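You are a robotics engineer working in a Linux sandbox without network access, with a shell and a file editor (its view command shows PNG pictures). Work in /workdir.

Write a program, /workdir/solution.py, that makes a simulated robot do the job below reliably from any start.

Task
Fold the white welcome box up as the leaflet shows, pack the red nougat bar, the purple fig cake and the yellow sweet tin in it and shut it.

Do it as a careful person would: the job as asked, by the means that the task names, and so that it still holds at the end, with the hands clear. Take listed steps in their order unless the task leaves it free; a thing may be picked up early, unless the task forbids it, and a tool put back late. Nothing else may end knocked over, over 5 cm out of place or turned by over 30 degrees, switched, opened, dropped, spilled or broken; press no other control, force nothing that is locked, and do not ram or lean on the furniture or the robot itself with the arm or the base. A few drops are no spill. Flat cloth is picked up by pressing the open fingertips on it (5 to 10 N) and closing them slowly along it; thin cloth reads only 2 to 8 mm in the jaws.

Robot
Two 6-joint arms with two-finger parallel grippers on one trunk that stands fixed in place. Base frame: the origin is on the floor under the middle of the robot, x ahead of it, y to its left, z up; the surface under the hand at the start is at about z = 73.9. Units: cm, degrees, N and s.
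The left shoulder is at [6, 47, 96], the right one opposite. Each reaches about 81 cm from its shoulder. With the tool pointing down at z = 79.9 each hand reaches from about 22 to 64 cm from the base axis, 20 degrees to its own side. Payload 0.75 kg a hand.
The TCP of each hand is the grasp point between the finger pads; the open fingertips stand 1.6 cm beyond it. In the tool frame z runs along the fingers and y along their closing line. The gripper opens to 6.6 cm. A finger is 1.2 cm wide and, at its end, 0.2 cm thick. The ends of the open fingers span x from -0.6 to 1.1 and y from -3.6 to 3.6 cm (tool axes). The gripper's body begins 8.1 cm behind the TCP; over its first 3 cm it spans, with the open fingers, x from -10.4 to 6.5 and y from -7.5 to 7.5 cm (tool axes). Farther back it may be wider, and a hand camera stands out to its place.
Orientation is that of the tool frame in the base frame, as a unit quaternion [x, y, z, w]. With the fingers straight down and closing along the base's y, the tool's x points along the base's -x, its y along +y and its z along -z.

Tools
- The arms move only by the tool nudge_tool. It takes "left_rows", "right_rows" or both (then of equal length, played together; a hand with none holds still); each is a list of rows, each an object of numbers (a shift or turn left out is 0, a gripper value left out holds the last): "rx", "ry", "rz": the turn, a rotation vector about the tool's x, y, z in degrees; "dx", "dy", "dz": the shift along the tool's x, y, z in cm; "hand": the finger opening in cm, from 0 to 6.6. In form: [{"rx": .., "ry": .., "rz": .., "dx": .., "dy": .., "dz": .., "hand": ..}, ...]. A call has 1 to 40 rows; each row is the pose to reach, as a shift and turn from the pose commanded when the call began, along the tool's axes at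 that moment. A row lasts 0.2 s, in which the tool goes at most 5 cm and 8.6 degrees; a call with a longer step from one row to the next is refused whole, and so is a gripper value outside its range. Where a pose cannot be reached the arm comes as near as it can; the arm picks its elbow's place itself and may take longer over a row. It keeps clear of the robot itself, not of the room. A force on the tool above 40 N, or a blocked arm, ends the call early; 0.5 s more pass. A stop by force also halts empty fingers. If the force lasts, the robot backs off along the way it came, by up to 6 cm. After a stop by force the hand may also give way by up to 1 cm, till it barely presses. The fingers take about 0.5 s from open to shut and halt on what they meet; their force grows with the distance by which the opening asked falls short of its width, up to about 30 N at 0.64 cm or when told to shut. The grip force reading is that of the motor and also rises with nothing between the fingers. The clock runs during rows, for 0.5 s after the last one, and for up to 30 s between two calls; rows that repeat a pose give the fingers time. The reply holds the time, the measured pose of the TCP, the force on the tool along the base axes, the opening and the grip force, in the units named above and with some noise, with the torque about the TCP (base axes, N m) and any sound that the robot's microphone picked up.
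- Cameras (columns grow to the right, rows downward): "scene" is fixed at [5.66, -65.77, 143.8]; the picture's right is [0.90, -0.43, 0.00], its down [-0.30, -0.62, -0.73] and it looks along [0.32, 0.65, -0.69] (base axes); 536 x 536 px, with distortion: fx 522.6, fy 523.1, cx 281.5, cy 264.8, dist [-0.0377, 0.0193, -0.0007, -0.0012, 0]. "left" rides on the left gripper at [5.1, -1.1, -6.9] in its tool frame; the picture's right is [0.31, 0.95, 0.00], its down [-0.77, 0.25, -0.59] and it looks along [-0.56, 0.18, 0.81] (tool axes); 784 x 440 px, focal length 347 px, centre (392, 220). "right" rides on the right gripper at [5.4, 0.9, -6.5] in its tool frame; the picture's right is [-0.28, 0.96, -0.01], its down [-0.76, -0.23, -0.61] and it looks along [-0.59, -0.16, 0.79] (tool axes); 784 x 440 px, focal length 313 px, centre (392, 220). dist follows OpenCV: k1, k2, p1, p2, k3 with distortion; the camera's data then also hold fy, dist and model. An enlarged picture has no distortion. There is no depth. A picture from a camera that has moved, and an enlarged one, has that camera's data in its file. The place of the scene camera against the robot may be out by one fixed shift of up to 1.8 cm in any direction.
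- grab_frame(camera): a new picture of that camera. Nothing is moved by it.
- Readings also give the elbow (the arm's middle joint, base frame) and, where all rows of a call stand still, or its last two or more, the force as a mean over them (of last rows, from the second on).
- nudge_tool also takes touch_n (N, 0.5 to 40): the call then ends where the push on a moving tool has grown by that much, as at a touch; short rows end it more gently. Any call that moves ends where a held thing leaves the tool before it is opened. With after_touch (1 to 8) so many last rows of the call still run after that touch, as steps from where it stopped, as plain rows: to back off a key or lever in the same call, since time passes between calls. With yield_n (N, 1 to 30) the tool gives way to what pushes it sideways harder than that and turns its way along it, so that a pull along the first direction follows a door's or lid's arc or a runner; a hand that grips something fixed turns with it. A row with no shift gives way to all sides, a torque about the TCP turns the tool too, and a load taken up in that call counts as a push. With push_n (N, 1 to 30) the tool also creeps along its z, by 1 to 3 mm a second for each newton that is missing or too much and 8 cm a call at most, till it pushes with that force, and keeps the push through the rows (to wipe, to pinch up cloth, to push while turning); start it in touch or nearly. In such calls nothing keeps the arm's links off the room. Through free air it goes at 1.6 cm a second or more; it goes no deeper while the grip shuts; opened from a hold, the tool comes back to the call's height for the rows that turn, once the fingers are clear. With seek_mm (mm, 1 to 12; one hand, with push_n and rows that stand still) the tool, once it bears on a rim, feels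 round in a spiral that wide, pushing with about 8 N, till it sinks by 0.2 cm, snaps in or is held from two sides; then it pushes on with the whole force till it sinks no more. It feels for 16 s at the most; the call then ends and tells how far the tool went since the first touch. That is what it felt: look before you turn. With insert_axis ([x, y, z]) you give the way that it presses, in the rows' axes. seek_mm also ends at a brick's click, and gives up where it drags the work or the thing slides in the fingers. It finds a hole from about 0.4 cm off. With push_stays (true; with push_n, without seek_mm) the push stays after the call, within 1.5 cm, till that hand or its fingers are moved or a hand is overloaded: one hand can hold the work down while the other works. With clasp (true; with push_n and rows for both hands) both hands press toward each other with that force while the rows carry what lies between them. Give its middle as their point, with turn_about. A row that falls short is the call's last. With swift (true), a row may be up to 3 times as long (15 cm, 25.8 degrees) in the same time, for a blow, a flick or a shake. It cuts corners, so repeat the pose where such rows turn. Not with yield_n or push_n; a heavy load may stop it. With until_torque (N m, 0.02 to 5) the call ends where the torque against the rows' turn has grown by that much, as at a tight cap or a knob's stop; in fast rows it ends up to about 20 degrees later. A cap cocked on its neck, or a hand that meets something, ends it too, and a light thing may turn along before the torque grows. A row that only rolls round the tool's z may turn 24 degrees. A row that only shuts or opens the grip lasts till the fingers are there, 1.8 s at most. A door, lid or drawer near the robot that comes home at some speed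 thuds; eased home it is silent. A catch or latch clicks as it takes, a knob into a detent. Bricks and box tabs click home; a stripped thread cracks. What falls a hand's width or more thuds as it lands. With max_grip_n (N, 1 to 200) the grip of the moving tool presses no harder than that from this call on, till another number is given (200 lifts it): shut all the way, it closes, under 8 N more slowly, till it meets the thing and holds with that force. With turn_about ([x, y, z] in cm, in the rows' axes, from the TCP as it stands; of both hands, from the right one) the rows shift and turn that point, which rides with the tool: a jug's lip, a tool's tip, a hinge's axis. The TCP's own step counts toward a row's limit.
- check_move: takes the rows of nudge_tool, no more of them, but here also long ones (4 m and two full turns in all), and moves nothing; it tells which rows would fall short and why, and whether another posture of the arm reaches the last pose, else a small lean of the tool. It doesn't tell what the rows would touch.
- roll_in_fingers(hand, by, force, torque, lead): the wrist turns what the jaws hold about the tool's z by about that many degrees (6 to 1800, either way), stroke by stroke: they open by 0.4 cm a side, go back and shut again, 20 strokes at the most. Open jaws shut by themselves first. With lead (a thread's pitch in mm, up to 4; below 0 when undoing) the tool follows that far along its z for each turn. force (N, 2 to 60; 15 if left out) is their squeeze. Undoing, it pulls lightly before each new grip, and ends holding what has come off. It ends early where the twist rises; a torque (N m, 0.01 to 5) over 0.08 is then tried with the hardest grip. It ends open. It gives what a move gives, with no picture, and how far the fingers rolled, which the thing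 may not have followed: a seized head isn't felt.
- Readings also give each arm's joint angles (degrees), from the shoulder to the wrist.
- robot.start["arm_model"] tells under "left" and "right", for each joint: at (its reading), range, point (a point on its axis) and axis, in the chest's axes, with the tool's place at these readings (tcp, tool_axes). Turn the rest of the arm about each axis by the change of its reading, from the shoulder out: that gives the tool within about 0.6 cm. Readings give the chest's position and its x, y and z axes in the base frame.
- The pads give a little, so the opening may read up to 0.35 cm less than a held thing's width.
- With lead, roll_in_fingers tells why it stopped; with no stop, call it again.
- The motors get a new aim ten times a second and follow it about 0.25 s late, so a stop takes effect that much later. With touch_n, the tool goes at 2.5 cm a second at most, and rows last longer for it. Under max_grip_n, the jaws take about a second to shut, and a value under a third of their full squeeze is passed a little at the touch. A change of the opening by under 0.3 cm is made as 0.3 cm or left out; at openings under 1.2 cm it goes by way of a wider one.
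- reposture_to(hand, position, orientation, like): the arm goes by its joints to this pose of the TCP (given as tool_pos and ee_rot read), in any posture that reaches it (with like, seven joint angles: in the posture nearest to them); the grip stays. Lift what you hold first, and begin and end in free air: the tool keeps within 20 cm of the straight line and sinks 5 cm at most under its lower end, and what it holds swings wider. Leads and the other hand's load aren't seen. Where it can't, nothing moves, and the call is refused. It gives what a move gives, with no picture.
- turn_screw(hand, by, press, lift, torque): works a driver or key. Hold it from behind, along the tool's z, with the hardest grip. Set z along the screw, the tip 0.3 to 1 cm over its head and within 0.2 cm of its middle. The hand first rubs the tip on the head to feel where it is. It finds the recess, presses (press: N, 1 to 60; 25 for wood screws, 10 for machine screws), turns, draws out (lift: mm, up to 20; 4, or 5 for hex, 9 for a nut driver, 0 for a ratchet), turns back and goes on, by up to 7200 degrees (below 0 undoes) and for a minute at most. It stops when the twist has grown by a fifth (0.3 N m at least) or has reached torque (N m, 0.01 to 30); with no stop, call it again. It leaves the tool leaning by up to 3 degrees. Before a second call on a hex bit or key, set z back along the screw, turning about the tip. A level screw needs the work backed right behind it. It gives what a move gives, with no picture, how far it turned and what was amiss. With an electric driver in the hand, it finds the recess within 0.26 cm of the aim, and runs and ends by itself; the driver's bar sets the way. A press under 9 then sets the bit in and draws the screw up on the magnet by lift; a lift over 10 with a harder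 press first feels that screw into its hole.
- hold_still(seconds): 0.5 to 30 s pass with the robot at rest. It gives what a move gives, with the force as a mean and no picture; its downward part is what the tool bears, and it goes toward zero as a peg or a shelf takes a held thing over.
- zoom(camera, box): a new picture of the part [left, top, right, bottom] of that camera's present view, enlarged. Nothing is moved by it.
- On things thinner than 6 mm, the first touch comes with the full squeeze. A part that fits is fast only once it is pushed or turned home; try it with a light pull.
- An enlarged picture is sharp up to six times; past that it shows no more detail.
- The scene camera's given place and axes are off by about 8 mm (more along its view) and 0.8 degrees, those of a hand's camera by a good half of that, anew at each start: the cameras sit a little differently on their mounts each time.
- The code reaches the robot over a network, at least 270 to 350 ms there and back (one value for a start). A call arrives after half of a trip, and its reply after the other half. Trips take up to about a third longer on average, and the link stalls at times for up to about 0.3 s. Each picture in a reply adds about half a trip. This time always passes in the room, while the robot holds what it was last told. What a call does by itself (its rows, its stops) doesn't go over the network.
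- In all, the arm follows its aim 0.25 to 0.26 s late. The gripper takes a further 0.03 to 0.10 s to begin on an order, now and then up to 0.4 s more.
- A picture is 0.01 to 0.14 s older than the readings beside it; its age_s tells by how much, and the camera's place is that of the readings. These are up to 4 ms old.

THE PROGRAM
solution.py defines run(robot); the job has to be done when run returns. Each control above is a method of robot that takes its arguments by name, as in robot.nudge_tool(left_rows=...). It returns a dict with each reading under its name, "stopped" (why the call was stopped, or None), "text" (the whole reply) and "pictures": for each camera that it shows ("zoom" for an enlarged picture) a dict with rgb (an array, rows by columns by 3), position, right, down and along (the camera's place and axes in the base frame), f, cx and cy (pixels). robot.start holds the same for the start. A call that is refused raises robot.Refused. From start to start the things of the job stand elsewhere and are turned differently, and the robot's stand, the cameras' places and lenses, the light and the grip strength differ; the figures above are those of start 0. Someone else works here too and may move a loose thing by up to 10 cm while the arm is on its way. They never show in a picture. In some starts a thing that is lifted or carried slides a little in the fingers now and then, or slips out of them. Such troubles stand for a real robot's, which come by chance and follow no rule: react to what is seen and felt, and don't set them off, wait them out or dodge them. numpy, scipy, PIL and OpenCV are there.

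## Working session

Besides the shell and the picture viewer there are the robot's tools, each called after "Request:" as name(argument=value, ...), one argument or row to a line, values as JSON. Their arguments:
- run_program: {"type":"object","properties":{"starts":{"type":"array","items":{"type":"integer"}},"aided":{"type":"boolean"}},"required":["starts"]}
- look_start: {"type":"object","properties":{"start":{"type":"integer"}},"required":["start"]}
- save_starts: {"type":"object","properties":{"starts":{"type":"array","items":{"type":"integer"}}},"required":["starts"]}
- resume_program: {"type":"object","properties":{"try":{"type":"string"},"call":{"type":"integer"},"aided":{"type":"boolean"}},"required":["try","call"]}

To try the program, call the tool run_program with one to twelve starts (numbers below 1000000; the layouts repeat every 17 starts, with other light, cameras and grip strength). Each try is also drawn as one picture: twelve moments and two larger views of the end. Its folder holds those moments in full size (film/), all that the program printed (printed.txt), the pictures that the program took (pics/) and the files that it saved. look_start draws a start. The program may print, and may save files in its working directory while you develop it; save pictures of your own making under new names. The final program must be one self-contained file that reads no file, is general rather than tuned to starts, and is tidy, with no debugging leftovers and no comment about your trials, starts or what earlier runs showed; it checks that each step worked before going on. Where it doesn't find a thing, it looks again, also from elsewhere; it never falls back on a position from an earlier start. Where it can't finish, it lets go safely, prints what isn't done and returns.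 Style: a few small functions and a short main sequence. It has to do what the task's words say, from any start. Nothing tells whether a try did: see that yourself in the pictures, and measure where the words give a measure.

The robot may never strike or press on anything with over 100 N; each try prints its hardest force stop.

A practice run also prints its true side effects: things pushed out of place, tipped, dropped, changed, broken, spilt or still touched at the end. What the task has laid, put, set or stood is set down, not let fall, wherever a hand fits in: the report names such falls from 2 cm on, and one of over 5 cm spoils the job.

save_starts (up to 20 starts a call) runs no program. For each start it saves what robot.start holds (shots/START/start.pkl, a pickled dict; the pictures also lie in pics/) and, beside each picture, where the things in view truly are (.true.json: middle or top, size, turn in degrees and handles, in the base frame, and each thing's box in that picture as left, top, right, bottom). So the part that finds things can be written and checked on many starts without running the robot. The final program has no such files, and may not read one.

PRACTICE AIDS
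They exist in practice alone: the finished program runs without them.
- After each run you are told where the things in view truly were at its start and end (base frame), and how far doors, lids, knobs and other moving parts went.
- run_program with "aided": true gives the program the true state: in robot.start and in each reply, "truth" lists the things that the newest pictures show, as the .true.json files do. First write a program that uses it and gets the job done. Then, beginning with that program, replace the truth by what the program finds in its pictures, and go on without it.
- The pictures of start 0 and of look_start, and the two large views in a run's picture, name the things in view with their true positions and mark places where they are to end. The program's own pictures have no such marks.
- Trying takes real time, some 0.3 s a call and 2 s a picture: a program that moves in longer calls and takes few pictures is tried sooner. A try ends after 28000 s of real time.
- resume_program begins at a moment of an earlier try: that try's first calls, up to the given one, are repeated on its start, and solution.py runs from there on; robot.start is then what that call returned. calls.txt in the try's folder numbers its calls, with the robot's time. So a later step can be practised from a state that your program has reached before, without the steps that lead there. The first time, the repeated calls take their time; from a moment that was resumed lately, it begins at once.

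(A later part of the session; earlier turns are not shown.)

```bash
cd /workdir && wc -l src/*.py my/*.py && ls runs | tail -5
```

```text
   83 src/a_geom.py
  253 src/b_arm.py
  112 src/c_box.py
  215 src/d_see.py
   86 src/f_fold.py
   10 my/build.py
   22 my/calan.py
   24 my/calan2.py
   12 my/calan3.py
   23 my/calfit.py
   17 my/comp.py
   76 my/dev.py
   61 my/dry.py
   23 my/e1.py
   16 my/e2.py
   19 my/e3.py
   15 my/e4.py
   24 my/e5.py
   15 my/e6.py
   10 my/env.py
   11 my/lay.py
  134 my/lib0.py
   12 my/mont.py
   13 my/rect.py
   13 my/sil.py
    9 my/tiles.py
   11 my/tip.py
   99 my/vis0.py
 1418 total
019_start11
020_start11
021_start11
022_start11
023_start11
```

```bash
cd /workdir && cat src/a_geom.py src/b_arm.py
```

```text
"""Fold the welcome box, pack the three sweets and shut it.  Units: cm, degrees, N."""
import re

import cv2
import numpy as np
from scipy.optimize import least_squares
from scipy.spatial.transform import Rotation

HANDS = ('left', 'right')
UP = np.array([0, 0, 1.])
inv, norm = np.linalg.inv, np.linalg.norm


class Failed(Exception):
    """A step could not be done."""


# ---------------------------------------------------------------- geometry

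def pose(R=np.eye(3), p=(0, 0, 0)):
    T = np.eye(4)
    T[:3, :3], T[:3, 3] = R, p
    return T


def rot(x=0., y=0., z=0.):
    """Rotation matrix of a rotation vector."""
    return cv2.Rodrigues(np.radians([x, y, z]).astype(float))[0]


def rotvec(R):
    return np.degrees(Rotation.from_matrix(R[:3, :3]).as_rotvec())


def twist(x):
    """Pose of a rotation vector and a shift."""
    return pose(rot(*x[:3]), x[3:6])


def unit(v):
    return np.asarray(v, float) / norm(v)


def sin(a):
    return np.sin(np.radians(a))


def cos(a):
    return np.cos(np.radians(a))


def atan2(y, x):
    return np.degrees(np.arctan2(y, x))


def acos(x):
    return np.degrees(np.arccos(np.clip(x, -1, 1)))


def wrap(a, period=360):
    return (a + period / 2) % period - period / 2


def apply(T, points):
    return np.asarray(points, float) @ T[:3, :3].T + T[:3, 3]


def shifted(T, by):
    return pose(T[:3, :3], T[:3, 3] + by)


def blend(A, B, t):
    turn = rotvec(A[:3, :3].T @ B[:3, :3])
    return pose(A[:3, :3] @ rot(*t * turn), A[:3, 3] + t * (B[:3, 3] - A[:3, 3]))


def aim(along, camera):
    """Tool orientation with the fingers along one direction and the camera toward another."""
    z = unit(along)
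    x = unit(np.asarray(camera) - z * np.dot(camera, z))
    return np.c_[x, np.cross(z, x), z]


# ---------------------------------------------------------------- arms

UPPER_ARM, FOREARM, WRIST_TO_TCP = np.array([5.955, 0, 30]), 30., 19.974
LINK_TO_TOOL = np.array([[0, 0, 1.], [0, 1, 0], [-1, 0, 0]])
TIP = np.array([0.25, 0, 1.6])                  # middle of the fingertips in the tool frame
OPEN = 6.6
COMPLIANCE = np.array([1.0, 0.2, 0.22, 0.7, 1.3, 4.])       # degrees per N m, joint by joint


def chain(q):
    """Joint axes, points on them and the tool pose, all relative to the shoulder."""
    upper = rot(z=q[0]) @ rot(y=q[1])
    fore = upper @ rot(y=q[2] - 90) @ rot(x=q[3])
    hand = fore @ rot(y=q[4]) @ rot(x=q[5])
    elbow = upper @ UPPER_ARM
    wrist = elbow + FOREARM * fore[:, 0]
    axes = np.array([UP, upper[:, 1], upper[:, 1], fore[:, 0], fore[:, 1], hand[:, 0]])
    points = np.array([0 * UP, 0 * UP, elbow, wrist, wrist, wrist])
    return axes, points, pose(hand @ LINK_TO_TOOL, wrist + WRIST_TO_TCP * hand[:, 0])


def other_wrist(q):
    """The joint angles that give the same pose with the wrist bent the other way."""
    return np.r_[q[:3], wrap(q[3] + 180), -q[4], wrap(q[5] + 180)]


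def solve_joints(T, near=np.zeros(6)):
    """Elbow-up joint angles for a tool pose relative to the shoulder."""
    w = T[:3, 3] - WRIST_TO_TCP * T[:3, 2]
    a, b, d = norm(UPPER_ARM), FOREARM, norm(w)
    crank = atan2(UPPER_ARM[0], UPPER_ARM[2])
    waist = atan2(w[1], w[0])
    shoulder = acos(w[2] / d) - acos((a * a + d * d - b * b) / (2 * a * d)) - crank
    elbow = 180 - acos((a * a + b * b - d * d) / (2 * a * b)) + crank
    M = (rot(z=waist) @ rot(y=shoulder + elbow - 90)).T @ T[:3, :3] @ LINK_TO_TOOL.T
    q = np.array([waist, shoulder, elbow, atan2(M[1, 0], -M[2, 0]), acos(M[0, 0]), atan2(M[0, 1], M[0, 2])])
    return q if abs(wrap(q[3] - near[3])) <= 90 else other_wrist(q)


def servo_offsets(q, push):
    """What to add to an aim against weight and a wanted push, and the joints' dead bands."""
    axes, points, tool = chain(q)
    elbow, wrist = points[2], points[3]

    def torque(at, force, joints):
        return np.sum(np.cross(at - points, force) * axes, 1) * (np.arange(6) < joints) / 100

    weight = (torque(0.68 * elbow, -7.75 * UP, 2) + torque(0.38 * elbow + 0.62 * wrist, -7.15 * UP, 3)
              + torque(wrist + tool[:3, :3] @ [-1, 0, 8.5], -8.35 * UP, 6))
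    load = torque(apply(tool, TIP), push, 6)
    sag = weight * [0, 0.139, 0.135, 0.5, 0.4, 0]
    band = np.array([0.03, 0.105 * abs(weight[1] - load[1]), 0.36, 0.15, 0.15, 0.05])
    return COMPLIANCE * load - sag, band


class Key:
    """A key frame of a hand: fingertip pose, opening, force to press with, cm per row and, if set, the joints."""

    def __init__(self, T, grip=None, push=(0, 0, 0), speed=None, q=None):
        self.T, self.grip, self.push, self.speed, self.q = T, grip, np.asarray(push, float), speed, q


class Arm:
    """One arm: its readings, its calibration and the pose last commanded."""

    def __init__(self, name, start):
        model = start['arm_model'][name]
        self.name = name
        self.shoulder = np.round(np.add(start['chest position'], model['point'][1]), 1)
        self.limits = np.delete(model['range'], 2, 0)
        self.errors = np.zeros(15)              # joint zeros, shoulder shift, tool turn and shift
        self.tip = TIP.copy()
        self.read(start)
        self.mount = inv(self.tool) @ camera_pose(start['pictures'][name])
        self.command, self.direction = self.tool, np.zeros(6)
        self.goal, self.grip, self.push = self.q, self.width, np.zeros(3)

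    def read(self, reply):
        self.tool = pose(Rotation.from_quat(reply[self.name + '_ee_rot']).as_matrix(),
                         reply[self.name + '_tool_pos'])
        self.q = solve_joints(shifted(self.tool, -self.shoulder), np.delete(reply[self.name + '_joint angles'], 2))
        self.width = reply[self.name + '_grip_width']

    def true_tool(self, q, errors=None):
        e = self.errors if errors is None else errors
        return shifted(chain(q + e[:6])[2] @ twist(e[9:]), self.shoulder + e[6:9])

    def tip_pose(self, q=None):
        return self.true_tool(self.q if q is None else q) @ pose(p=self.tip)

    def camera(self):
        return self.true_tool(self.q) @ self.mount

    @property
    def target(self):
        return self.tip_pose(self.goal)

    def joints_for(self, T, near=np.zeros(6)):
        e = self.errors
        tool = shifted(T @ pose(p=-self.tip) @ inv(twist(e[9:])), -self.shoulder - e[6:9])
        return solve_joints(tool, near) - e[:6]

    def room(self, q):
        """How far the joints are from their limits and the arm from being stretched out."""
        return min((q - self.limits[:, 0]).min(), (self.limits[:, 1] - q).min(), q[2] - 14)

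    def posture_for(self, poses):
        """The joint angles at the first pose from which the arm follows the others best, and the room left."""
        def room(q):
            least = np.inf
            for T in poses:
                q = self.joints_for(T, q)
                least = min(least, self.room(q) - abs(q[3]) / 100)
            return least

        q = self.joints_for(poses[0])
        return max(((k, room(k)) for k in (q, other_wrist(q))), key=lambda option: option[1])

    def reaches(self, *poses):
        return self.posture_for(poses)[1] > 4

    def way(self, state, key, n):
        """n rows of (joints, push, opening) from such a state to a key frame."""
        (q, push, grip), start, rows = state, self.tip_pose(state[0]), []
        for t in np.arange(1, n + 1) / n:
            T = blend(start, key.T, t)
            if key.q is None:
                q = self.joints_for(T, q)
            else:
                q = self.slide_to(state[0] + t * (key.q - state[0]), T[:3, 3])
            rows.append((q, push + t * (key.push - push), grip if key.grip is None else grip + t * (key.grip - grip)))
        return rows

    def slide_to(self, q, point):
        """Bring the fingertips to a point with the wrist held stiff."""
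        for _ in range(4):
            axes, points, tool = chain(q)
            J = np.radians(np.cross(axes[:3], tool[:3, 3] - points[:3])).T
            q = q + np.r_[np.linalg.solve(J.T @ J + 1e-3 * np.eye(3), J.T @ (point - self.tip_pose(q)[:3, 3])), 0, 0, 0]
        return q

    def rows_needed(self, state, key, speed):
        probe = [state[0]] + [q for q, _, _ in self.way(state, key, 4)]
        steps = [(inv(self.tip_pose(a)) @ self.tip_pose(b), abs(b - a).max()) for a, b in zip(probe, probe[1:])]
        return int(0.99 + 4 * max(max(norm(D[:3, 3]) / speed, norm(rotvec(D)) / min(7, 2 + 3 * speed), turn / 12, 0.1)
                                  for D, turn in steps))

    def aim_at(self, q, push, trim=0):
        """The pose to command so that the soft joints come to rest at q."""
        self.direction = np.clip(self.direction + (q - self.goal) / 0.1, -1, 1)
        self.goal, self.push = q, push
        offset, band = servo_offsets(q, push)
        return shifted(chain(q + offset + band * self.direction + trim)[2], self.shoulder)


class Rig:
    """Both arms and the cameras."""

    def __init__(self, robot):
        self.robot = robot
        self.arms = {h: Arm(h, robot.start) for h in HANDS}
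        for arm in self.arms.values():
            self.anchor(arm, arm.tool)

    def read(self, reply):
        self.reply = reply
        for arm in self.arms.values():
            arm.read(reply)

    def anchor(self, arm, T):
        """Command a pose outright, so that later shifts count from a known one."""
        arm.command = T
        self.read(self.robot.reposture_to(hand=arm.name, position=T[:3, 3].tolist(),
                                          orientation=Rotation.from_matrix(T[:3, :3]).as_quat().tolist()))

    def picture(self, camera):
        return self.robot.grab_frame(camera=camera)['pictures'][camera]

    def move(self, speed=2., rest=1, options={}, **keys):
        """Take the fingertips through key frames in straight lines, the hands in step."""
        keys = {h: [k if isinstance(k, Key) else Key(k) for k in (ks if isinstance(ks, list) else [ks])]
                for h, ks in keys.items()}
        plan = {h: [(self.arms[h].goal, self.arms[h].push, self.arms[h].grip)] for h in keys}
        for i in range(max(map(len, keys.values()))):
            now = {h: ks[min(i, len(ks) - 1)] for h, ks in keys.items()}
            n = max(self.arms[h].rows_needed(plan[h][-1], key, key.speed or speed) for h, key in now.items())
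            for h, key in now.items():
                plan[h] += self.arms[h].way(plan[h][-1], key, n)
        for h in keys:
            if min(self.arms[h].room(q) for q, _, _ in plan[h][1:]) < 1.5:
                raise Failed(f'the {h} arm cannot reach a pose')
        self.send({h: [(self.arms[h].aim_at(q, push), grip) for q, push, grip in rows[1:] + rows[-1:] * rest]
                   for h, rows in plan.items()}, options)

    def travel(self, hand, poses, grip, height):
        """Go up to a height, across and down to the first of some poses, in a posture that suits them all."""
        arm = self.arms[hand]
        start, end = (shifted(T, max(height - T[2, 3], 0) * UP) for T in (arm.target, poses[0]))
        q = arm.posture_for([end, blend(end, poses[0], 0.5), *poses])[0]
        self.move(**{hand: [start, Key(end, grip, speed=4, q=q), poses[0]]})

    def send(self, rows, options={}):
        """Play rows of (commanded pose, opening)."""
        hands, played, last = list(rows), [], [self.arms[h].command for h in rows]
        for row in zip(*rows.values()):
            steps = [inv(A) @ B for A, (B, _) in zip(last, row)]
            n = 1 + int(max(max(norm(D[:3, 3]) / 4.9, norm(rotvec(D)) / 7.8) for D in steps))
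            played += [[(blend(A, B, (i + 1) / n), grip) for A, (B, grip) in zip(last, row)] for i in range(n)]
            last = [T for T, _ in row]
        while played:
            played = played[self.play(hands, played[:40], options):]

    def play(self, hands, rows, options):
        """One call with as many of the rows as fit into it; returns how many of them are done."""
        arms, call = [self.arms[h] for h in hands], {h + '_rows': [] for h in hands}
        for row in rows:
            steps = [inv(arm.command) @ T for arm, (T, _) in zip(arms, row)]
            if max(norm(rotvec(D)) for D in steps) > 80:
                break
            for h, D, (_, grip) in zip(hands, steps, row):
                values = map(float, [*D[:3, 3], *rotvec(D), np.clip(grip, 0, OPEN)])
                call[h + '_rows'].append(dict(zip(('dx', 'dy', 'dz', 'rx', 'ry', 'rz', 'hand'), values)))
        self.read(self.robot.nudge_tool(**call, **options))
        reason = self.reply['stopped']
        if reason and 'left the tool' not in reason:
            for arm in self.arms.values():
                self.anchor(arm, arm.aim_at(arm.q, np.zeros(3)))
            raise Failed(reason)
        done = int(re.search(r'row (\d+)', reason)[1]) if reason else len(call[hands[0] + '_rows'])
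        for arm, (T, grip) in zip(arms, rows[done - 1]):
            arm.command, arm.grip = T, grip
            if reason:
                self.anchor(arm, T)
        return done

    def settle(self, *hands, within=0.12):
        """Trim the aims until the fingertips rest where they were sent."""
        arms, trim = [self.arms[h] for h in hands], {h: np.zeros(6) for h in hands}
        for _ in range(3):
            rows = {}
            for arm in arms:
                if norm((arm.tip_pose() - arm.tip_pose(arm.goal))[:3, 3]) > within:
                    miss = arm.goal - arm.q
                    miss[abs(miss) < 0.08] = 0
                    back = miss * arm.direction < 0
                    trim[arm.name] = np.where(back, 0, trim[arm.name] + 0.9 * np.clip(miss, -0.8, 0.8))
                    arm.direction = np.where(miss != 0, np.sign(miss), arm.direction)
                    rows[arm.name] = [(arm.aim_at(arm.goal, arm.push, trim[arm.name]), arm.grip)] * 2
            if not rows:
                return
            self.send(rows)
```

```bash
cd /workdir && cat src/c_box.py src/f_fold.py my/e6.py
```

```text
# ---------------------------------------------------------------- the box
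# Box frame: origin in the middle of the floor's card, y toward the front wall, z up.
# A name that ends in + or - tells on which side of x = 0 the panel lies.

HALF = 0.15                                     # half the thickness of the card


def cutting_pattern():
    """For each panel of the flat blank: its parent, a point on its crease, the crease's axis, its outline."""
    def both(half):
        return half + [(-x, y) for x, y in half[::-1]]

    panels = {
        'floor': (None, None, None, both([(8.15, -8.65), (8.15, 8.65)])),
        'front': ('floor', (0, 8.65), (1, 0), both([(8.17, 8.65), (8.32, 9.2), (8.32, 13.76)])),
        'top': ('front', (0, 13.76), (1, 0), both([(7.9, 13.76), (7.86, 14.45)])),
        'inner': ('top', (0, 14.45), (1, 0), both([(7.86, 14.45), (7.55, 19.23), (6.2, 19.23), (6.03, 19.54),
                                                   (2.92, 19.54), (2.76, 19.23)])),
        'back': ('floor', (0, -8.65), (-1, 0), both([(8.2, -13.75), (8.2, -8.65)])),
        'lid': ('back', (0, -13.75), (-1, 0), both([(7.87, -30.05), (7.87, -13.75)])),
        'flap': ('lid', (0, -30.05), (-1, 0), both([(6.13, -34.32), (7.31, -30.05)]))}
    outlines = {
        'side': [(8.15, -8.33), (13.3, -8.33), (13.3, 8.33), (8.15, 8.33)],
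        'front ear': [(13.1, 8.33), (13.1, 12.3), (12.1, 14.29), (8.52, 14.29), (8.52, 8.33)],
        'back ear': [(8.53, -8.33), (8.53, -13.99), (12.12, -13.99), (13.12, -11.98), (13.12, -8.33)],
        'wing': [(7.68, -29.3), (7.91, -29.27), (12.11, -27.62), (12.11, -18.94), (11.33, -17.29),
                 (10.44, -16.01), (9.52, -15.02), (8.65, -14.43), (7.68, -14.29)]}
    for s, n in ((1, '+'), (-1, '-')):
        creases = {'side': ('floor', (s * 8.15, 0), (0, -s)), 'front ear': ('side' + n, (0, 8.33), (1, 0)),
                   'back ear': ('side' + n, (0, -8.33), (-1, 0)), 'wing': ('lid', (s * 7.68, 0), (0, -s))}
        for name, outline in outlines.items():
            panels[name + n] = (*creases[name], [(s * x, y) for x, y in outline][::s])
    return panels


PANELS = cutting_pattern()
NAMES = list(PANELS)
SLOTS = [[(x - 1.84, 7.82), (x - 1.84, 8.29), (x + 1.84, 8.29), (x + 1.84, 7.82)] for x in (-4.5, 4.5)]


def panel_frames(folds):
    """The poses that take each panel from the flat blank to its place, given the creases' angles."""
    frames = {'floor': np.eye(4)}
    for name, (parent, point, axis, _) in list(PANELS.items())[1:]:
        R, p = rot(*folds.get(name, 0) * np.array(axis)), np.array([*point, 0.])
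        frames[name] = frames[parent] @ pose(R, p - R @ p)
    return np.array([frames[name] for name in NAMES])


def within_outline(outline, points):
    A = np.array(outline)
    B, x, y = np.roll(A, -1, 0), points[:, :1], points[:, 1:2]
    slope = (B[:, 0] - A[:, 0]) / (B[:, 1] - A[:, 1] + 1e-12)
    return (((A[:, 1] > y) != (B[:, 1] > y)) & (x < A[:, 0] + slope * (y - A[:, 1]))).sum(1) % 2 == 1


def cut_edges(spacing=0.3):
    """Points on the cut edges of both faces: their panels, places, tangents and outward normals."""
    found = []
    loops = [(i, PANELS[name][3]) for i, name in enumerate(NAMES)] + [(0, slot) for slot in SLOTS]
    for panel, loop in loops:
        for a, b in zip(np.array(loop), np.roll(loop, -1, 0)):
            n, (tx, ty) = round(norm(b - a) / spacing), unit(b - a)
            points = a + np.outer((np.arange(n) + 0.5) / max(n, 1), b - a)
            if loop not in SLOTS:
                beyond = points + 0.08 * np.array([ty, -tx])
                points = points[~np.any([within_outline(p[3], beyond) for p in PANELS.values()], 0)]
            found += [(panel, *p, z, tx, ty, 0, ty, -tx, 0) for p in points for z in (HALF, -HALF)]
    found = np.array(found)
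    return found[:, 0].astype(int), found[:, 1:4], found[:, 4:7], found[:, 7:]


EDGE_PANEL, EDGE_POINT, EDGE_TANGENT, EDGE_NORMAL = cut_edges()


def edge_points(frames, which=slice(None), offset=0):
    F = frames[EDGE_PANEL[which]]
    return np.einsum('nij,nj->ni', F[:, :3, :3], EDGE_POINT[which] + offset) + F[:, :3, 3]


def edges_in_sight(frames, eye):
    """Indices of the edge points that face the eye and that no other panel hides."""
    points = edge_points(frames)
    facing = np.sum(frames[EDGE_PANEL, :3, 2] * (eye - points), 1) * np.sign(EDGE_POINT[:, 2])
    seen = facing > 0.1 * norm(eye - points, axis=1)
    for i, name in enumerate(NAMES):
        p, e = apply(inv(frames[i]), points), apply(inv(frames[i]), eye)
        for z in (HALF, -HALF):
            t = (z - p[:, 2]) / (e[2] - p[:, 2] + 1e-9)
            k = np.flatnonzero(seen & (t > 0.002) & (t < 1) & (EDGE_PANEL != i))
            seen[k[within_outline(PANELS[name][3], p[k] + t[k, None] * (e - p[k]))]] = False
    return np.flatnonzero(seen)


class Box:
    """Where the box is believed to be and how far its creases are folded."""

    def __init__(self, T):
        self.T, self.folds = T, dict.fromkeys(NAMES[1:], 0.)

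    def level(self, z):
        return self.T[2, 3] + z

    def panel(self, name, folds={}):
        return self.T @ panel_frames({**self.folds, **folds})[NAMES.index(name)]

    def crease(self, name, along=0.):
        """A frame on a panel's crease, x pointing along the panel as it lay flat."""
        parent, point, (x, y), _ = PANELS[name]
        return self.panel(parent) @ pose(rot(z=atan2(x, -y)), [*(point + along * np.abs([x, y])), 0])


# ---------------------------------------------------------------- folding

def finger_at(R, point, grip):
    """Pose of the hand whose finger on the -x side has its tip at a point."""
    return pose(R, point + np.sign(R[0, 1]) * R[:, 1] * grip / 2)


def on_panel(point, along, flip):
    """A grip on the faces of the flat blank: where the tips are and where they point."""
    z = unit([*along, 0])
    return pose(aim(z, flip * np.cross(UP, z)), [*point, 0])


def pin(rig, box, hand, at, lean=(0, 0), force=15):
    """Hold the box down with the open fingertips."""
    T = box.T @ pose(aim([*lean, -1], [0, -1 if hand == 'right' else 1, 0]), [*at, 0.3 + 0.5 * norm(lean)])
    rig.travel(hand, [shifted(T, UP), T], OPEN, box.level(9))
    rig.move(speed=0.4, **{hand: [Key(T, push=-share * force * UP) for share in (0, 0.3, 1)]})


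def prise(rig, box, hand, name, along, length, facing, lift):
    """Pin the card inside a crease with one finger, take the panel's edge with the other and roll the hand."""
    C = box.crease(name, along)
    span = length * cos(box.folds[name])

    def key(tilt, back, width, grip, force, z=0.3):
        R = rot(y=-tilt) @ aim(-UP, [0, facing, 0])
        return Key(C @ finger_at(R, [-back, 0, z], width), grip, -force * UP)

    wide = min(span + 1.45, OPEN)
    rig.travel(hand, [key(a, 1.15, wide, wide, 0, 1).T for a in (-3.5, 20, 45)], wide, box.level(7))
    rig.settle(hand)
    rig.move(speed=0.3, **{hand: [key(-3.5, 1.15, wide, wide, force) for force in (0, 4, 10, 20)]})
    rig.move(rest=2, **{hand: key(-3.5, 0.85, span + 0.85, span + 0.45, 20)})
    if lift:
        rig.move(speed=0.6, **{hand: [key(a, 0.85 - a / 100, span + 0.8 - a / 90, span + 0.45 - 0.31 * (a // 17), 20)
                                      for a in range(0, 46, 3)]})
        truth()  # DEV
        rig.move(speed=0.6, **{hand: [key(45, 0.4, span + 0.3, None, 0, 0.6), key(40, 1, wide, wide, 0, 1.5)]})
    else:
        rig.move(speed=0.6, **{hand: [key(10, 0.8, span + 0.6, span + 0.45, 20), key(20, 0.7, span + 0.4, span, 20),
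                                      key(15, 0.6, 0.7 * span, 0.7 * span - 0.2, 15), key(0, 0.6, 1.2, 1.2, 10)]})
        truth()  # DEV


def bend(rig, box, hand, name, grasp, stages):
    """Grip a panel by its faces and take it through stages of fold angles, then let go."""
    arm, poses, now = rig.arms[hand], [], {k: box.folds[k] for k in stages[0]}
    rig.move(speed=0.6, rest=3, **{hand: [box.panel(name) @ grasp, Key(box.panel(name) @ grasp, 0)]})
    for stage in stages:
        n = 1 + int(max(abs(stage[k] - now[k]) for k in now) / 13)
        poses = [box.panel(name, {k: now[k] + t * (stage[k] - now[k]) for k in now}) @ grasp
                 for t in np.arange(1, n + 1) / n]
        rig.move(**{hand: poses})
        truth()  # DEV
        now = stage
    box.folds.update(now)
    rig.move(speed=1, **{hand: [Key(arm.target, grip) for grip in (1, 2, 2.5, 2.5)] + [arm.target @ pose(p=-5 * UP)]})


def raise_side(rig, box, sign):
    name = 'side+' if sign > 0 else 'side-'
    for _ in range(4):
        if box.folds[name] > 12:
            break
        prise(rig, box, 'right', name, -3, 5.15, -sign, True)
        sense(rig, box, {name: 22})
    prise(rig, box, 'right', name, -3, 5.15, -sign, False)
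    box.folds[name] = 85
    bend(rig, box, 'right', name, on_panel((sign * 9.45, -3), (-sign, 0), sign),
         [{name: a} for a in (134, 50, 134, 55, 134, 60, 134, 60, 134, 60, 134, 60, 134, 78)])
    sense(rig, box)


def tuck_ear(rig, box, hand, end, sign):
    side = 'side' + '-+'[sign > 0]
    name = ('front ear' if end > 0 else 'back ear') + side[-1]
    grasp = on_panel((sign * 11.6, end * 11.4), (-sign, -end * 0.2), 1 if hand == 'left' else -1)
    grasp = on_panel((sign * 11.6, end * 11.4), (-sign, -end * 0.2), -sign * end)
    stages = [{side: 87, name: a} for a in (130, 45, 130, 55, 130, 60, 130, 60, 130, 60, 130)] + [{side: 80, name: 76}]
    rig.travel(hand, [box.panel(name) @ grasp @ pose(p=-3 * UP)]
               + [box.panel(name, {name: a}) @ grasp for a in (0, 45, 90, 135)], 2.5, box.level(9))
    bend(rig, box, hand, name, grasp, stages)
    sense(rig, box)


def main(robot):
    rig,sv=restore(); box=Box(sv.box); GAUGE[0]=np.array([-.54,0,0])
    def drag(x,y):
        pin(rig,box,'right',(0,-4),force=4); T=pose(p=[x,y,box.T[2,3]]); K=T@inv(box.T)@rig.arms['right'].target
        rig.move(speed=1,right=[Key(K,push=-4*UP),K,shifted(K,3*UP)]); box.T=T; sense(rig,box)
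    raise_side(rig,box,1)
    drag(36,-6)
    raise_side(rig,box,-1)
    drag(32,-4)
    checkpoint('sides',(rig,sv,box))
    pin(rig,box,'right',(0,-17),(0,.2))
    for s in (1,-1): tuck_ear(rig,box,'left',1,s)
    pin(rig,box,'left',(0,16.5),(0,-.2))
    for s in (1,-1): tuck_ear(rig,box,'right',-1,s)
    checkpoint('ears',(rig,sv,box))
```

```bash
cd /workdir && cat src/d_see.py
```

```text
# ---------------------------------------------------------------- seeing

def camera_pose(picture):
    U, _, V = np.linalg.svd(np.c_[picture['right'], picture['down'], picture['along']])
    return pose(U @ V, picture['position'])


def sample(image, pixels):
    return cv2.remap(image, np.float32(pixels - 0.5), None, cv2.INTER_LINEAR, borderMode=cv2.BORDER_REPLICATE)


class View:
    """A picture with the pose of its camera."""

    def __init__(self, picture, T):
        self.T, self.f, self.centre = T, picture['f'], np.array([picture['cx'], picture['cy']])
        self.rgb = cv2.GaussianBlur(np.float32(picture['rgb']), (0, 0), 0.7)
        self.size = np.array(self.rgb.shape[1::-1])
        r, g, b = np.moveaxis(np.log(self.rgb + 25), 2, 0)
        self.green = g - (r + b) / 2
        self.white = (r + b) / 2 - np.clip(self.green, -0.15, 0.3)
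        black = np.uint8((self.rgb.max(2) < 60) & (self.green < 0.09))
        self.robot = cv2.dilate(cv2.morphologyEx(black, cv2.MORPH_OPEN, np.ones((15, 15))), np.ones((7, 7))) > 0

    def project(self, points, T=None):
        d = apply(inv(self.T if T is None else T), points)
        return self.centre + self.f * d[..., :2] / np.maximum(d[..., 2:], 1e-3)

    def on_plane(self, pixels, z):
        rays = np.c_[(pixels - self.centre) / self.f, np.ones(len(pixels))] @ self.T[:3, :3].T
        return self.T[:3, 3] + rays * ((z - self.T[2, 3]) / np.minimum(rays[:, 2:], -0.05))

    def shows(self, pixels):
        """Whether pixels lie in the picture and off the robot's own black parts."""
        inside = (abs(pixels - self.size / 2) < self.size / 2 - 3).all(-1)
        u, v = np.moveaxis(np.where(inside[..., None], pixels, 0).astype(int), -1, 0)
        return inside & ~self.robot[v, u]

    def edge_pixels(self, frames, which, T=None):
        """Where edge points lie in the picture, and their outward normals there."""
        at, along, out = (self.project(edge_points(frames, which, 0.05 * d), T)
                          for d in (0, EDGE_TANGENT[which], EDGE_NORMAL[which]))
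        normal = (along - at)[:, ::-1] * [1, -1]
        normal /= norm(normal, axis=1)[:, None] + 1e-9
        return at, normal * np.sign(np.sum(normal * (out - at), 1))[:, None]

    def find_edges(self, pixels, normals, reach):
        """How far along each normal the white ends, and how clearly."""
        s = np.arange(-1.5 * reach - 1.5, 1.5 * reach + 1.6, 0.5)
        profile = sample(self.white, pixels[:, None] + normals[:, None] * s[:, None])
        drop, s = (profile[:, :-4] - profile[:, 4:]) / 2, s[3:-3]
        before, here, after = drop[:, :-2], drop[:, 1:-1], drop[:, 2:]
        peak = (here > before) & (here >= after)
        best = np.arange(len(pixels)), (np.minimum(here, 0.12) * peak * np.exp(-0.5 * (s / reach) ** 2)).argmax(1)
        fine = np.clip((before - after)[best] / ((before - 2 * here + after)[best] - 1e-9), -1, 1) / 4
        return s[best[1]] + fine, np.clip((here[best] - 0.025) / 0.04, 0, 1) * peak[best]

    def edge_maps(self, blur):
        """For 16 directions, how near each pixel is to an edge where the white ends in that direction."""
        smooth = cv2.GaussianBlur(self.white, (0, 0), 0.8)
        gx, gy = cv2.Sobel(smooth, -1, 1, 0) / 8, cv2.Sobel(smooth, -1, 0, 1) / 8
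        slope = np.hypot(gx, gy) + 1e-6
        strength = np.clip((slope - 0.015) / 0.04, 0, 1) * ~self.robot
        maps = [np.float32(strength * (gx * cos(a) + gy * sin(a) < -0.9 * slope)) for a in np.arange(16) * 22.5]
        return np.array([cv2.GaussianBlur(cv2.dilate(m, np.ones((2 * blur - 1,) * 2)), (0, 0), blur) for m in maps])

    def edge_match(self, maps, pixels, normals):
        shown = self.shows(pixels)
        u, v = np.moveaxis(np.where(shown[..., None], pixels, 0).astype(int), -1, 0)
        return maps[np.round(atan2(normals[..., 1], normals[..., 0]) / 22.5).astype(int) % 16, v, u] * shown, shown


def fit_edges(views, model, x, spread, reaches=(12, 9, 7, 5, 4, 3, 2, 1.5, 1.5)):
    """Fit model(x) = (panel frames, camera poses) to the cut edges in the views, x being 0 +- spread beforehand.

    Returns x, its information matrix, and for each panel how many of its points fit and how many were in sight."""
    prior = np.diag(1 / np.asarray(spread, float) ** 2)
    for reach in reaches:
        frames, cameras = model(x)
        nudged = [model(x + 0.01 * d) for d in np.eye(len(x))]
        J, miss, clear, panel = [np.zeros((0, len(x)))], [[]], [[]], [[]]
        for i, view in enumerate(views):
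            which = edges_in_sight(frames, cameras[i][:3, 3])
            which = which[view.shows(view.project(edge_points(frames, which), cameras[i]))]
            if len(which):
                at, normal = view.edge_pixels(frames, which, cameras[i])
                J.append(np.transpose([np.sum((view.project(edge_points(F, which), C[i]) - at) * normal, 1) / 0.01
                                       for F, C in nudged]))
                found = view.find_edges(at, normal, reach)
                miss, clear, panel = miss + [found[0]], clear + [found[1]], panel + [EDGE_PANEL[which]]
        J, miss, clear, panel = map(np.concatenate, (J, miss, clear, panel))
        step = np.zeros(len(x))
        for _ in range(5):
            weight = clear / (1 + ((miss - J @ step) * 2.5 / reach) ** 2) ** 2 / (reach / 2) ** 2
            information = J.T @ (J * weight[:, None])
            step = np.linalg.solve(information + prior, J.T @ (weight * miss) - prior @ x)
        x = x + step
    fits = (clear > 0.5) & (abs(miss - J @ step) < 1.3)
    return x, information, *(np.bincount(panel.astype(int), w, len(NAMES)) for w in (fits, np.ones(len(fits))))


def find_blank(view, z):
    """Rough pose of the flat blank: its shape is matched to what is white, with green table around it."""
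    grid = np.stack([*np.mgrid[-30:110:0.5, -85:75:0.5], np.full((280, 320), z)], -1)
    pixels = view.project(grid)
    known = view.shows(pixels) & (grid[..., 0] > 17) & (norm(grid[..., :2] - view.T[:2, 3], axis=2) < 60)
    lit = known & (sample(view.rgb.max(2), pixels) > 80)
    green = np.uint8(np.clip(500 * sample(view.green, pixels) + 100, 0, 255))
    split = cv2.threshold(green[lit], 0, 255, cv2.THRESH_OTSU)[0]
    card = np.float32(lit * np.where(green > split, -1, 1))
    best = (-np.inf,)
    for turn in range(-180, 180, 3):
        shape = np.zeros((161, 161), np.float32)
        for panel in PANELS.values():
            corners = (np.array(panel[3]) @ rot(z=turn)[:2, :2].T)[:, ::-1] * 2 + 80
            cv2.fillPoly(shape, [np.int32(np.round(corners * 8))], 1, shift=3)
        shape = 3 * shape - 2 * cv2.dilate(shape, np.ones((11, 11)))
        _, score, _, (j, i) = cv2.minMaxLoc(cv2.matchTemplate(card, shape, cv2.TM_CCORR))
        best = max(best, (score, turn, i + 80, j + 80))
    return pose(rot(z=best[1]), grid[best[2:]])


def camera_over_blank(view, box, search):
    """The camera's pose in the flat blank's frame, its information matrix and the share of edge that fits."""
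    flat, guess = panel_frames({}), inv(box) @ view.T
    which = edges_in_sight(flat, guess[:3, 3])[::2]
    at, normals = view.edge_pixels(flat, which, guess)
    near = (abs(at - view.size / 2) < view.size / 2 + 40).all(1)
    turns = np.mgrid[-1:1:17j, -1:1:17j, -1:1:7j].reshape(3, -1).T * search
    rays = apply(inv(guess), EDGE_POINT[which[near]]) @ Rotation.from_rotvec(np.radians(turns)).as_matrix()
    score = view.edge_match(view.edge_maps(3), view.centre + view.f * rays[..., :2] / rays[..., 2:], normals[near])[0]
    x, information, fit, seen = fit_edges([view], lambda x: (flat, [guess @ twist(x)]),
                                          np.r_[turns[score.sum(1).argmax()], 0, 0, 0], [8, 8, 8, 4, 4, 4])
    return guess @ twist(x), information, fit.sum() / max(seen.sum(), 200)


def fingertip_pixel(view, arm, side):
    """Where the corner of a fingertip that is nearest to the camera shows, against a light ground."""
    corner = arm.tip + [0.55, side * (arm.width / 2 + 0.05), 0]
    at, across = view.project([corner, corner + [0, 1, 0]], arm.mount)
    low = np.maximum(at.astype(int) - 70, 0)
    patch = view.rgb[low[1]:low[1] + 140, low[0]:low[0] + 140].mean(2)
    dark = np.uint8(patch < np.mean(np.percentile(patch, [3, 80])))
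    _, labels, stats, _ = cv2.connectedComponentsWithStats(cv2.morphologyEx(dark, cv2.MORPH_OPEN, np.ones((9, 9))))
    body = cv2.dilate(np.uint8(labels == 1 + stats[1:, 4].argmax()), np.ones((13, 13)))
    pixels = np.argwhere(body & dark)[:, ::-1] + low + 0.5
    outward = unit(across - at)[::-1] * [1, -1]
    height = pixels @ outward
    return pixels[height > height.max() - 1.5].mean(0) + 0.7 * outward


def calibrate_tip(rig, arm):
    """Find the fingertips in the hand's own camera, open and shut."""
    seen = []
    for grip, sides in ((0, [0]), (OPEN, [-1, 1])):
        rig.move(rest=4, **{arm.name: Key(arm.tip_pose(arm.goal), grip)})
        view = View(rig.picture(arm.name), arm.camera())
        seen += [([0.55, s * (arm.width / 2 + 0.05), 0], fingertip_pixel(view, arm, s)) for s in sides]
    corners, pixels = map(np.array, zip(*seen))
    fit = least_squares(lambda tip: (view.project(corners + tip, arm.mount) - pixels).ravel(), TIP)
    log('tip', arm.name, fit.x - TIP, fit.fun)  # DEV
    if abs(fit.fun).max() < 2 and norm(fit.x - TIP) < 2.5:
        arm.tip = fit.x
        return True
    return False


class Survey:
    """Calibrates the arms on the flat blank and finds where that lies, from the views taken so far."""
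    SPREAD = np.array([0.7, 0.6, 0.6, 2, 2, 3, 0.5, 0.5, 0.5, 0.4, 0.4, 1, 0.9, 0.9, 0.9])

    def __init__(self, rig):
        self.rig, self.z, self.places, self.views = rig, 74.1, [], []

    @property
    def box(self):
        x, y, turn = self.places[-1]
        return pose(rot(z=turn), [x, y, self.z])

    def moved_to(self, box):
        self.places.append(np.array([*box[:2, 3], atan2(box[1, 0], box[0, 0])]))

    def look(self, hand, anywhere=False):
        arm = self.rig.arms[hand]
        view = View(self.rig.picture(hand), arm.camera())
        guess = find_blank(view, self.z) if anywhere else self.box
        camera, information, share = camera_over_blank(view, guess, 6)
        log('look', hand, round(share, 2), rotvec(inv(guess @ camera) @ view.T), (guess @ camera - view.T)[:3, 3])  # DEV
        if share < 0.55:
            return False
        if not self.places:
            self.moved_to(guess)
        noise = 2 * inv(information + 1e-3 * np.eye(6)) + np.diag([0.12] * 3 + [0.05] * 3) ** 2
        self.views.append((arm, arm.q, len(self.places) - 1, camera, np.linalg.cholesky(inv(noise)).T))
        self.solve()
        return True

    def solve(self):
        def misfit(x):
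            errors, places = dict(zip(HANDS, x[:30].reshape(2, 15))), x[31:].reshape(-1, 3)
            out = [x[:30] / np.tile(self.SPREAD, 2), [(x[30] - 74.1) / 1.0], (places - self.places).ravel() / 20]
            for arm, q, place, camera, weight in self.views:
                box = pose(rot(z=places[place, 2]), [*places[place, :2], x[30]])
                D = inv(box @ camera) @ arm.true_tool(q, errors[arm.name]) @ arm.mount
                r = weight @ np.r_[rotvec(D), D[:3, 3]]
                out.append(r / (1 + r @ r / 30) ** 0.25)
            return np.concatenate(out)

        arms = self.rig.arms
        x = least_squares(misfit, np.r_[arms['left'].errors, arms['right'].errors, self.z, np.ravel(self.places)],
                          method='lm', ftol=1e-4).x
        arms['left'].errors, arms['right'].errors, self.z = x[:15], x[15:30], x[30]
        self.places = list(x[31:].reshape(-1, 3))
```

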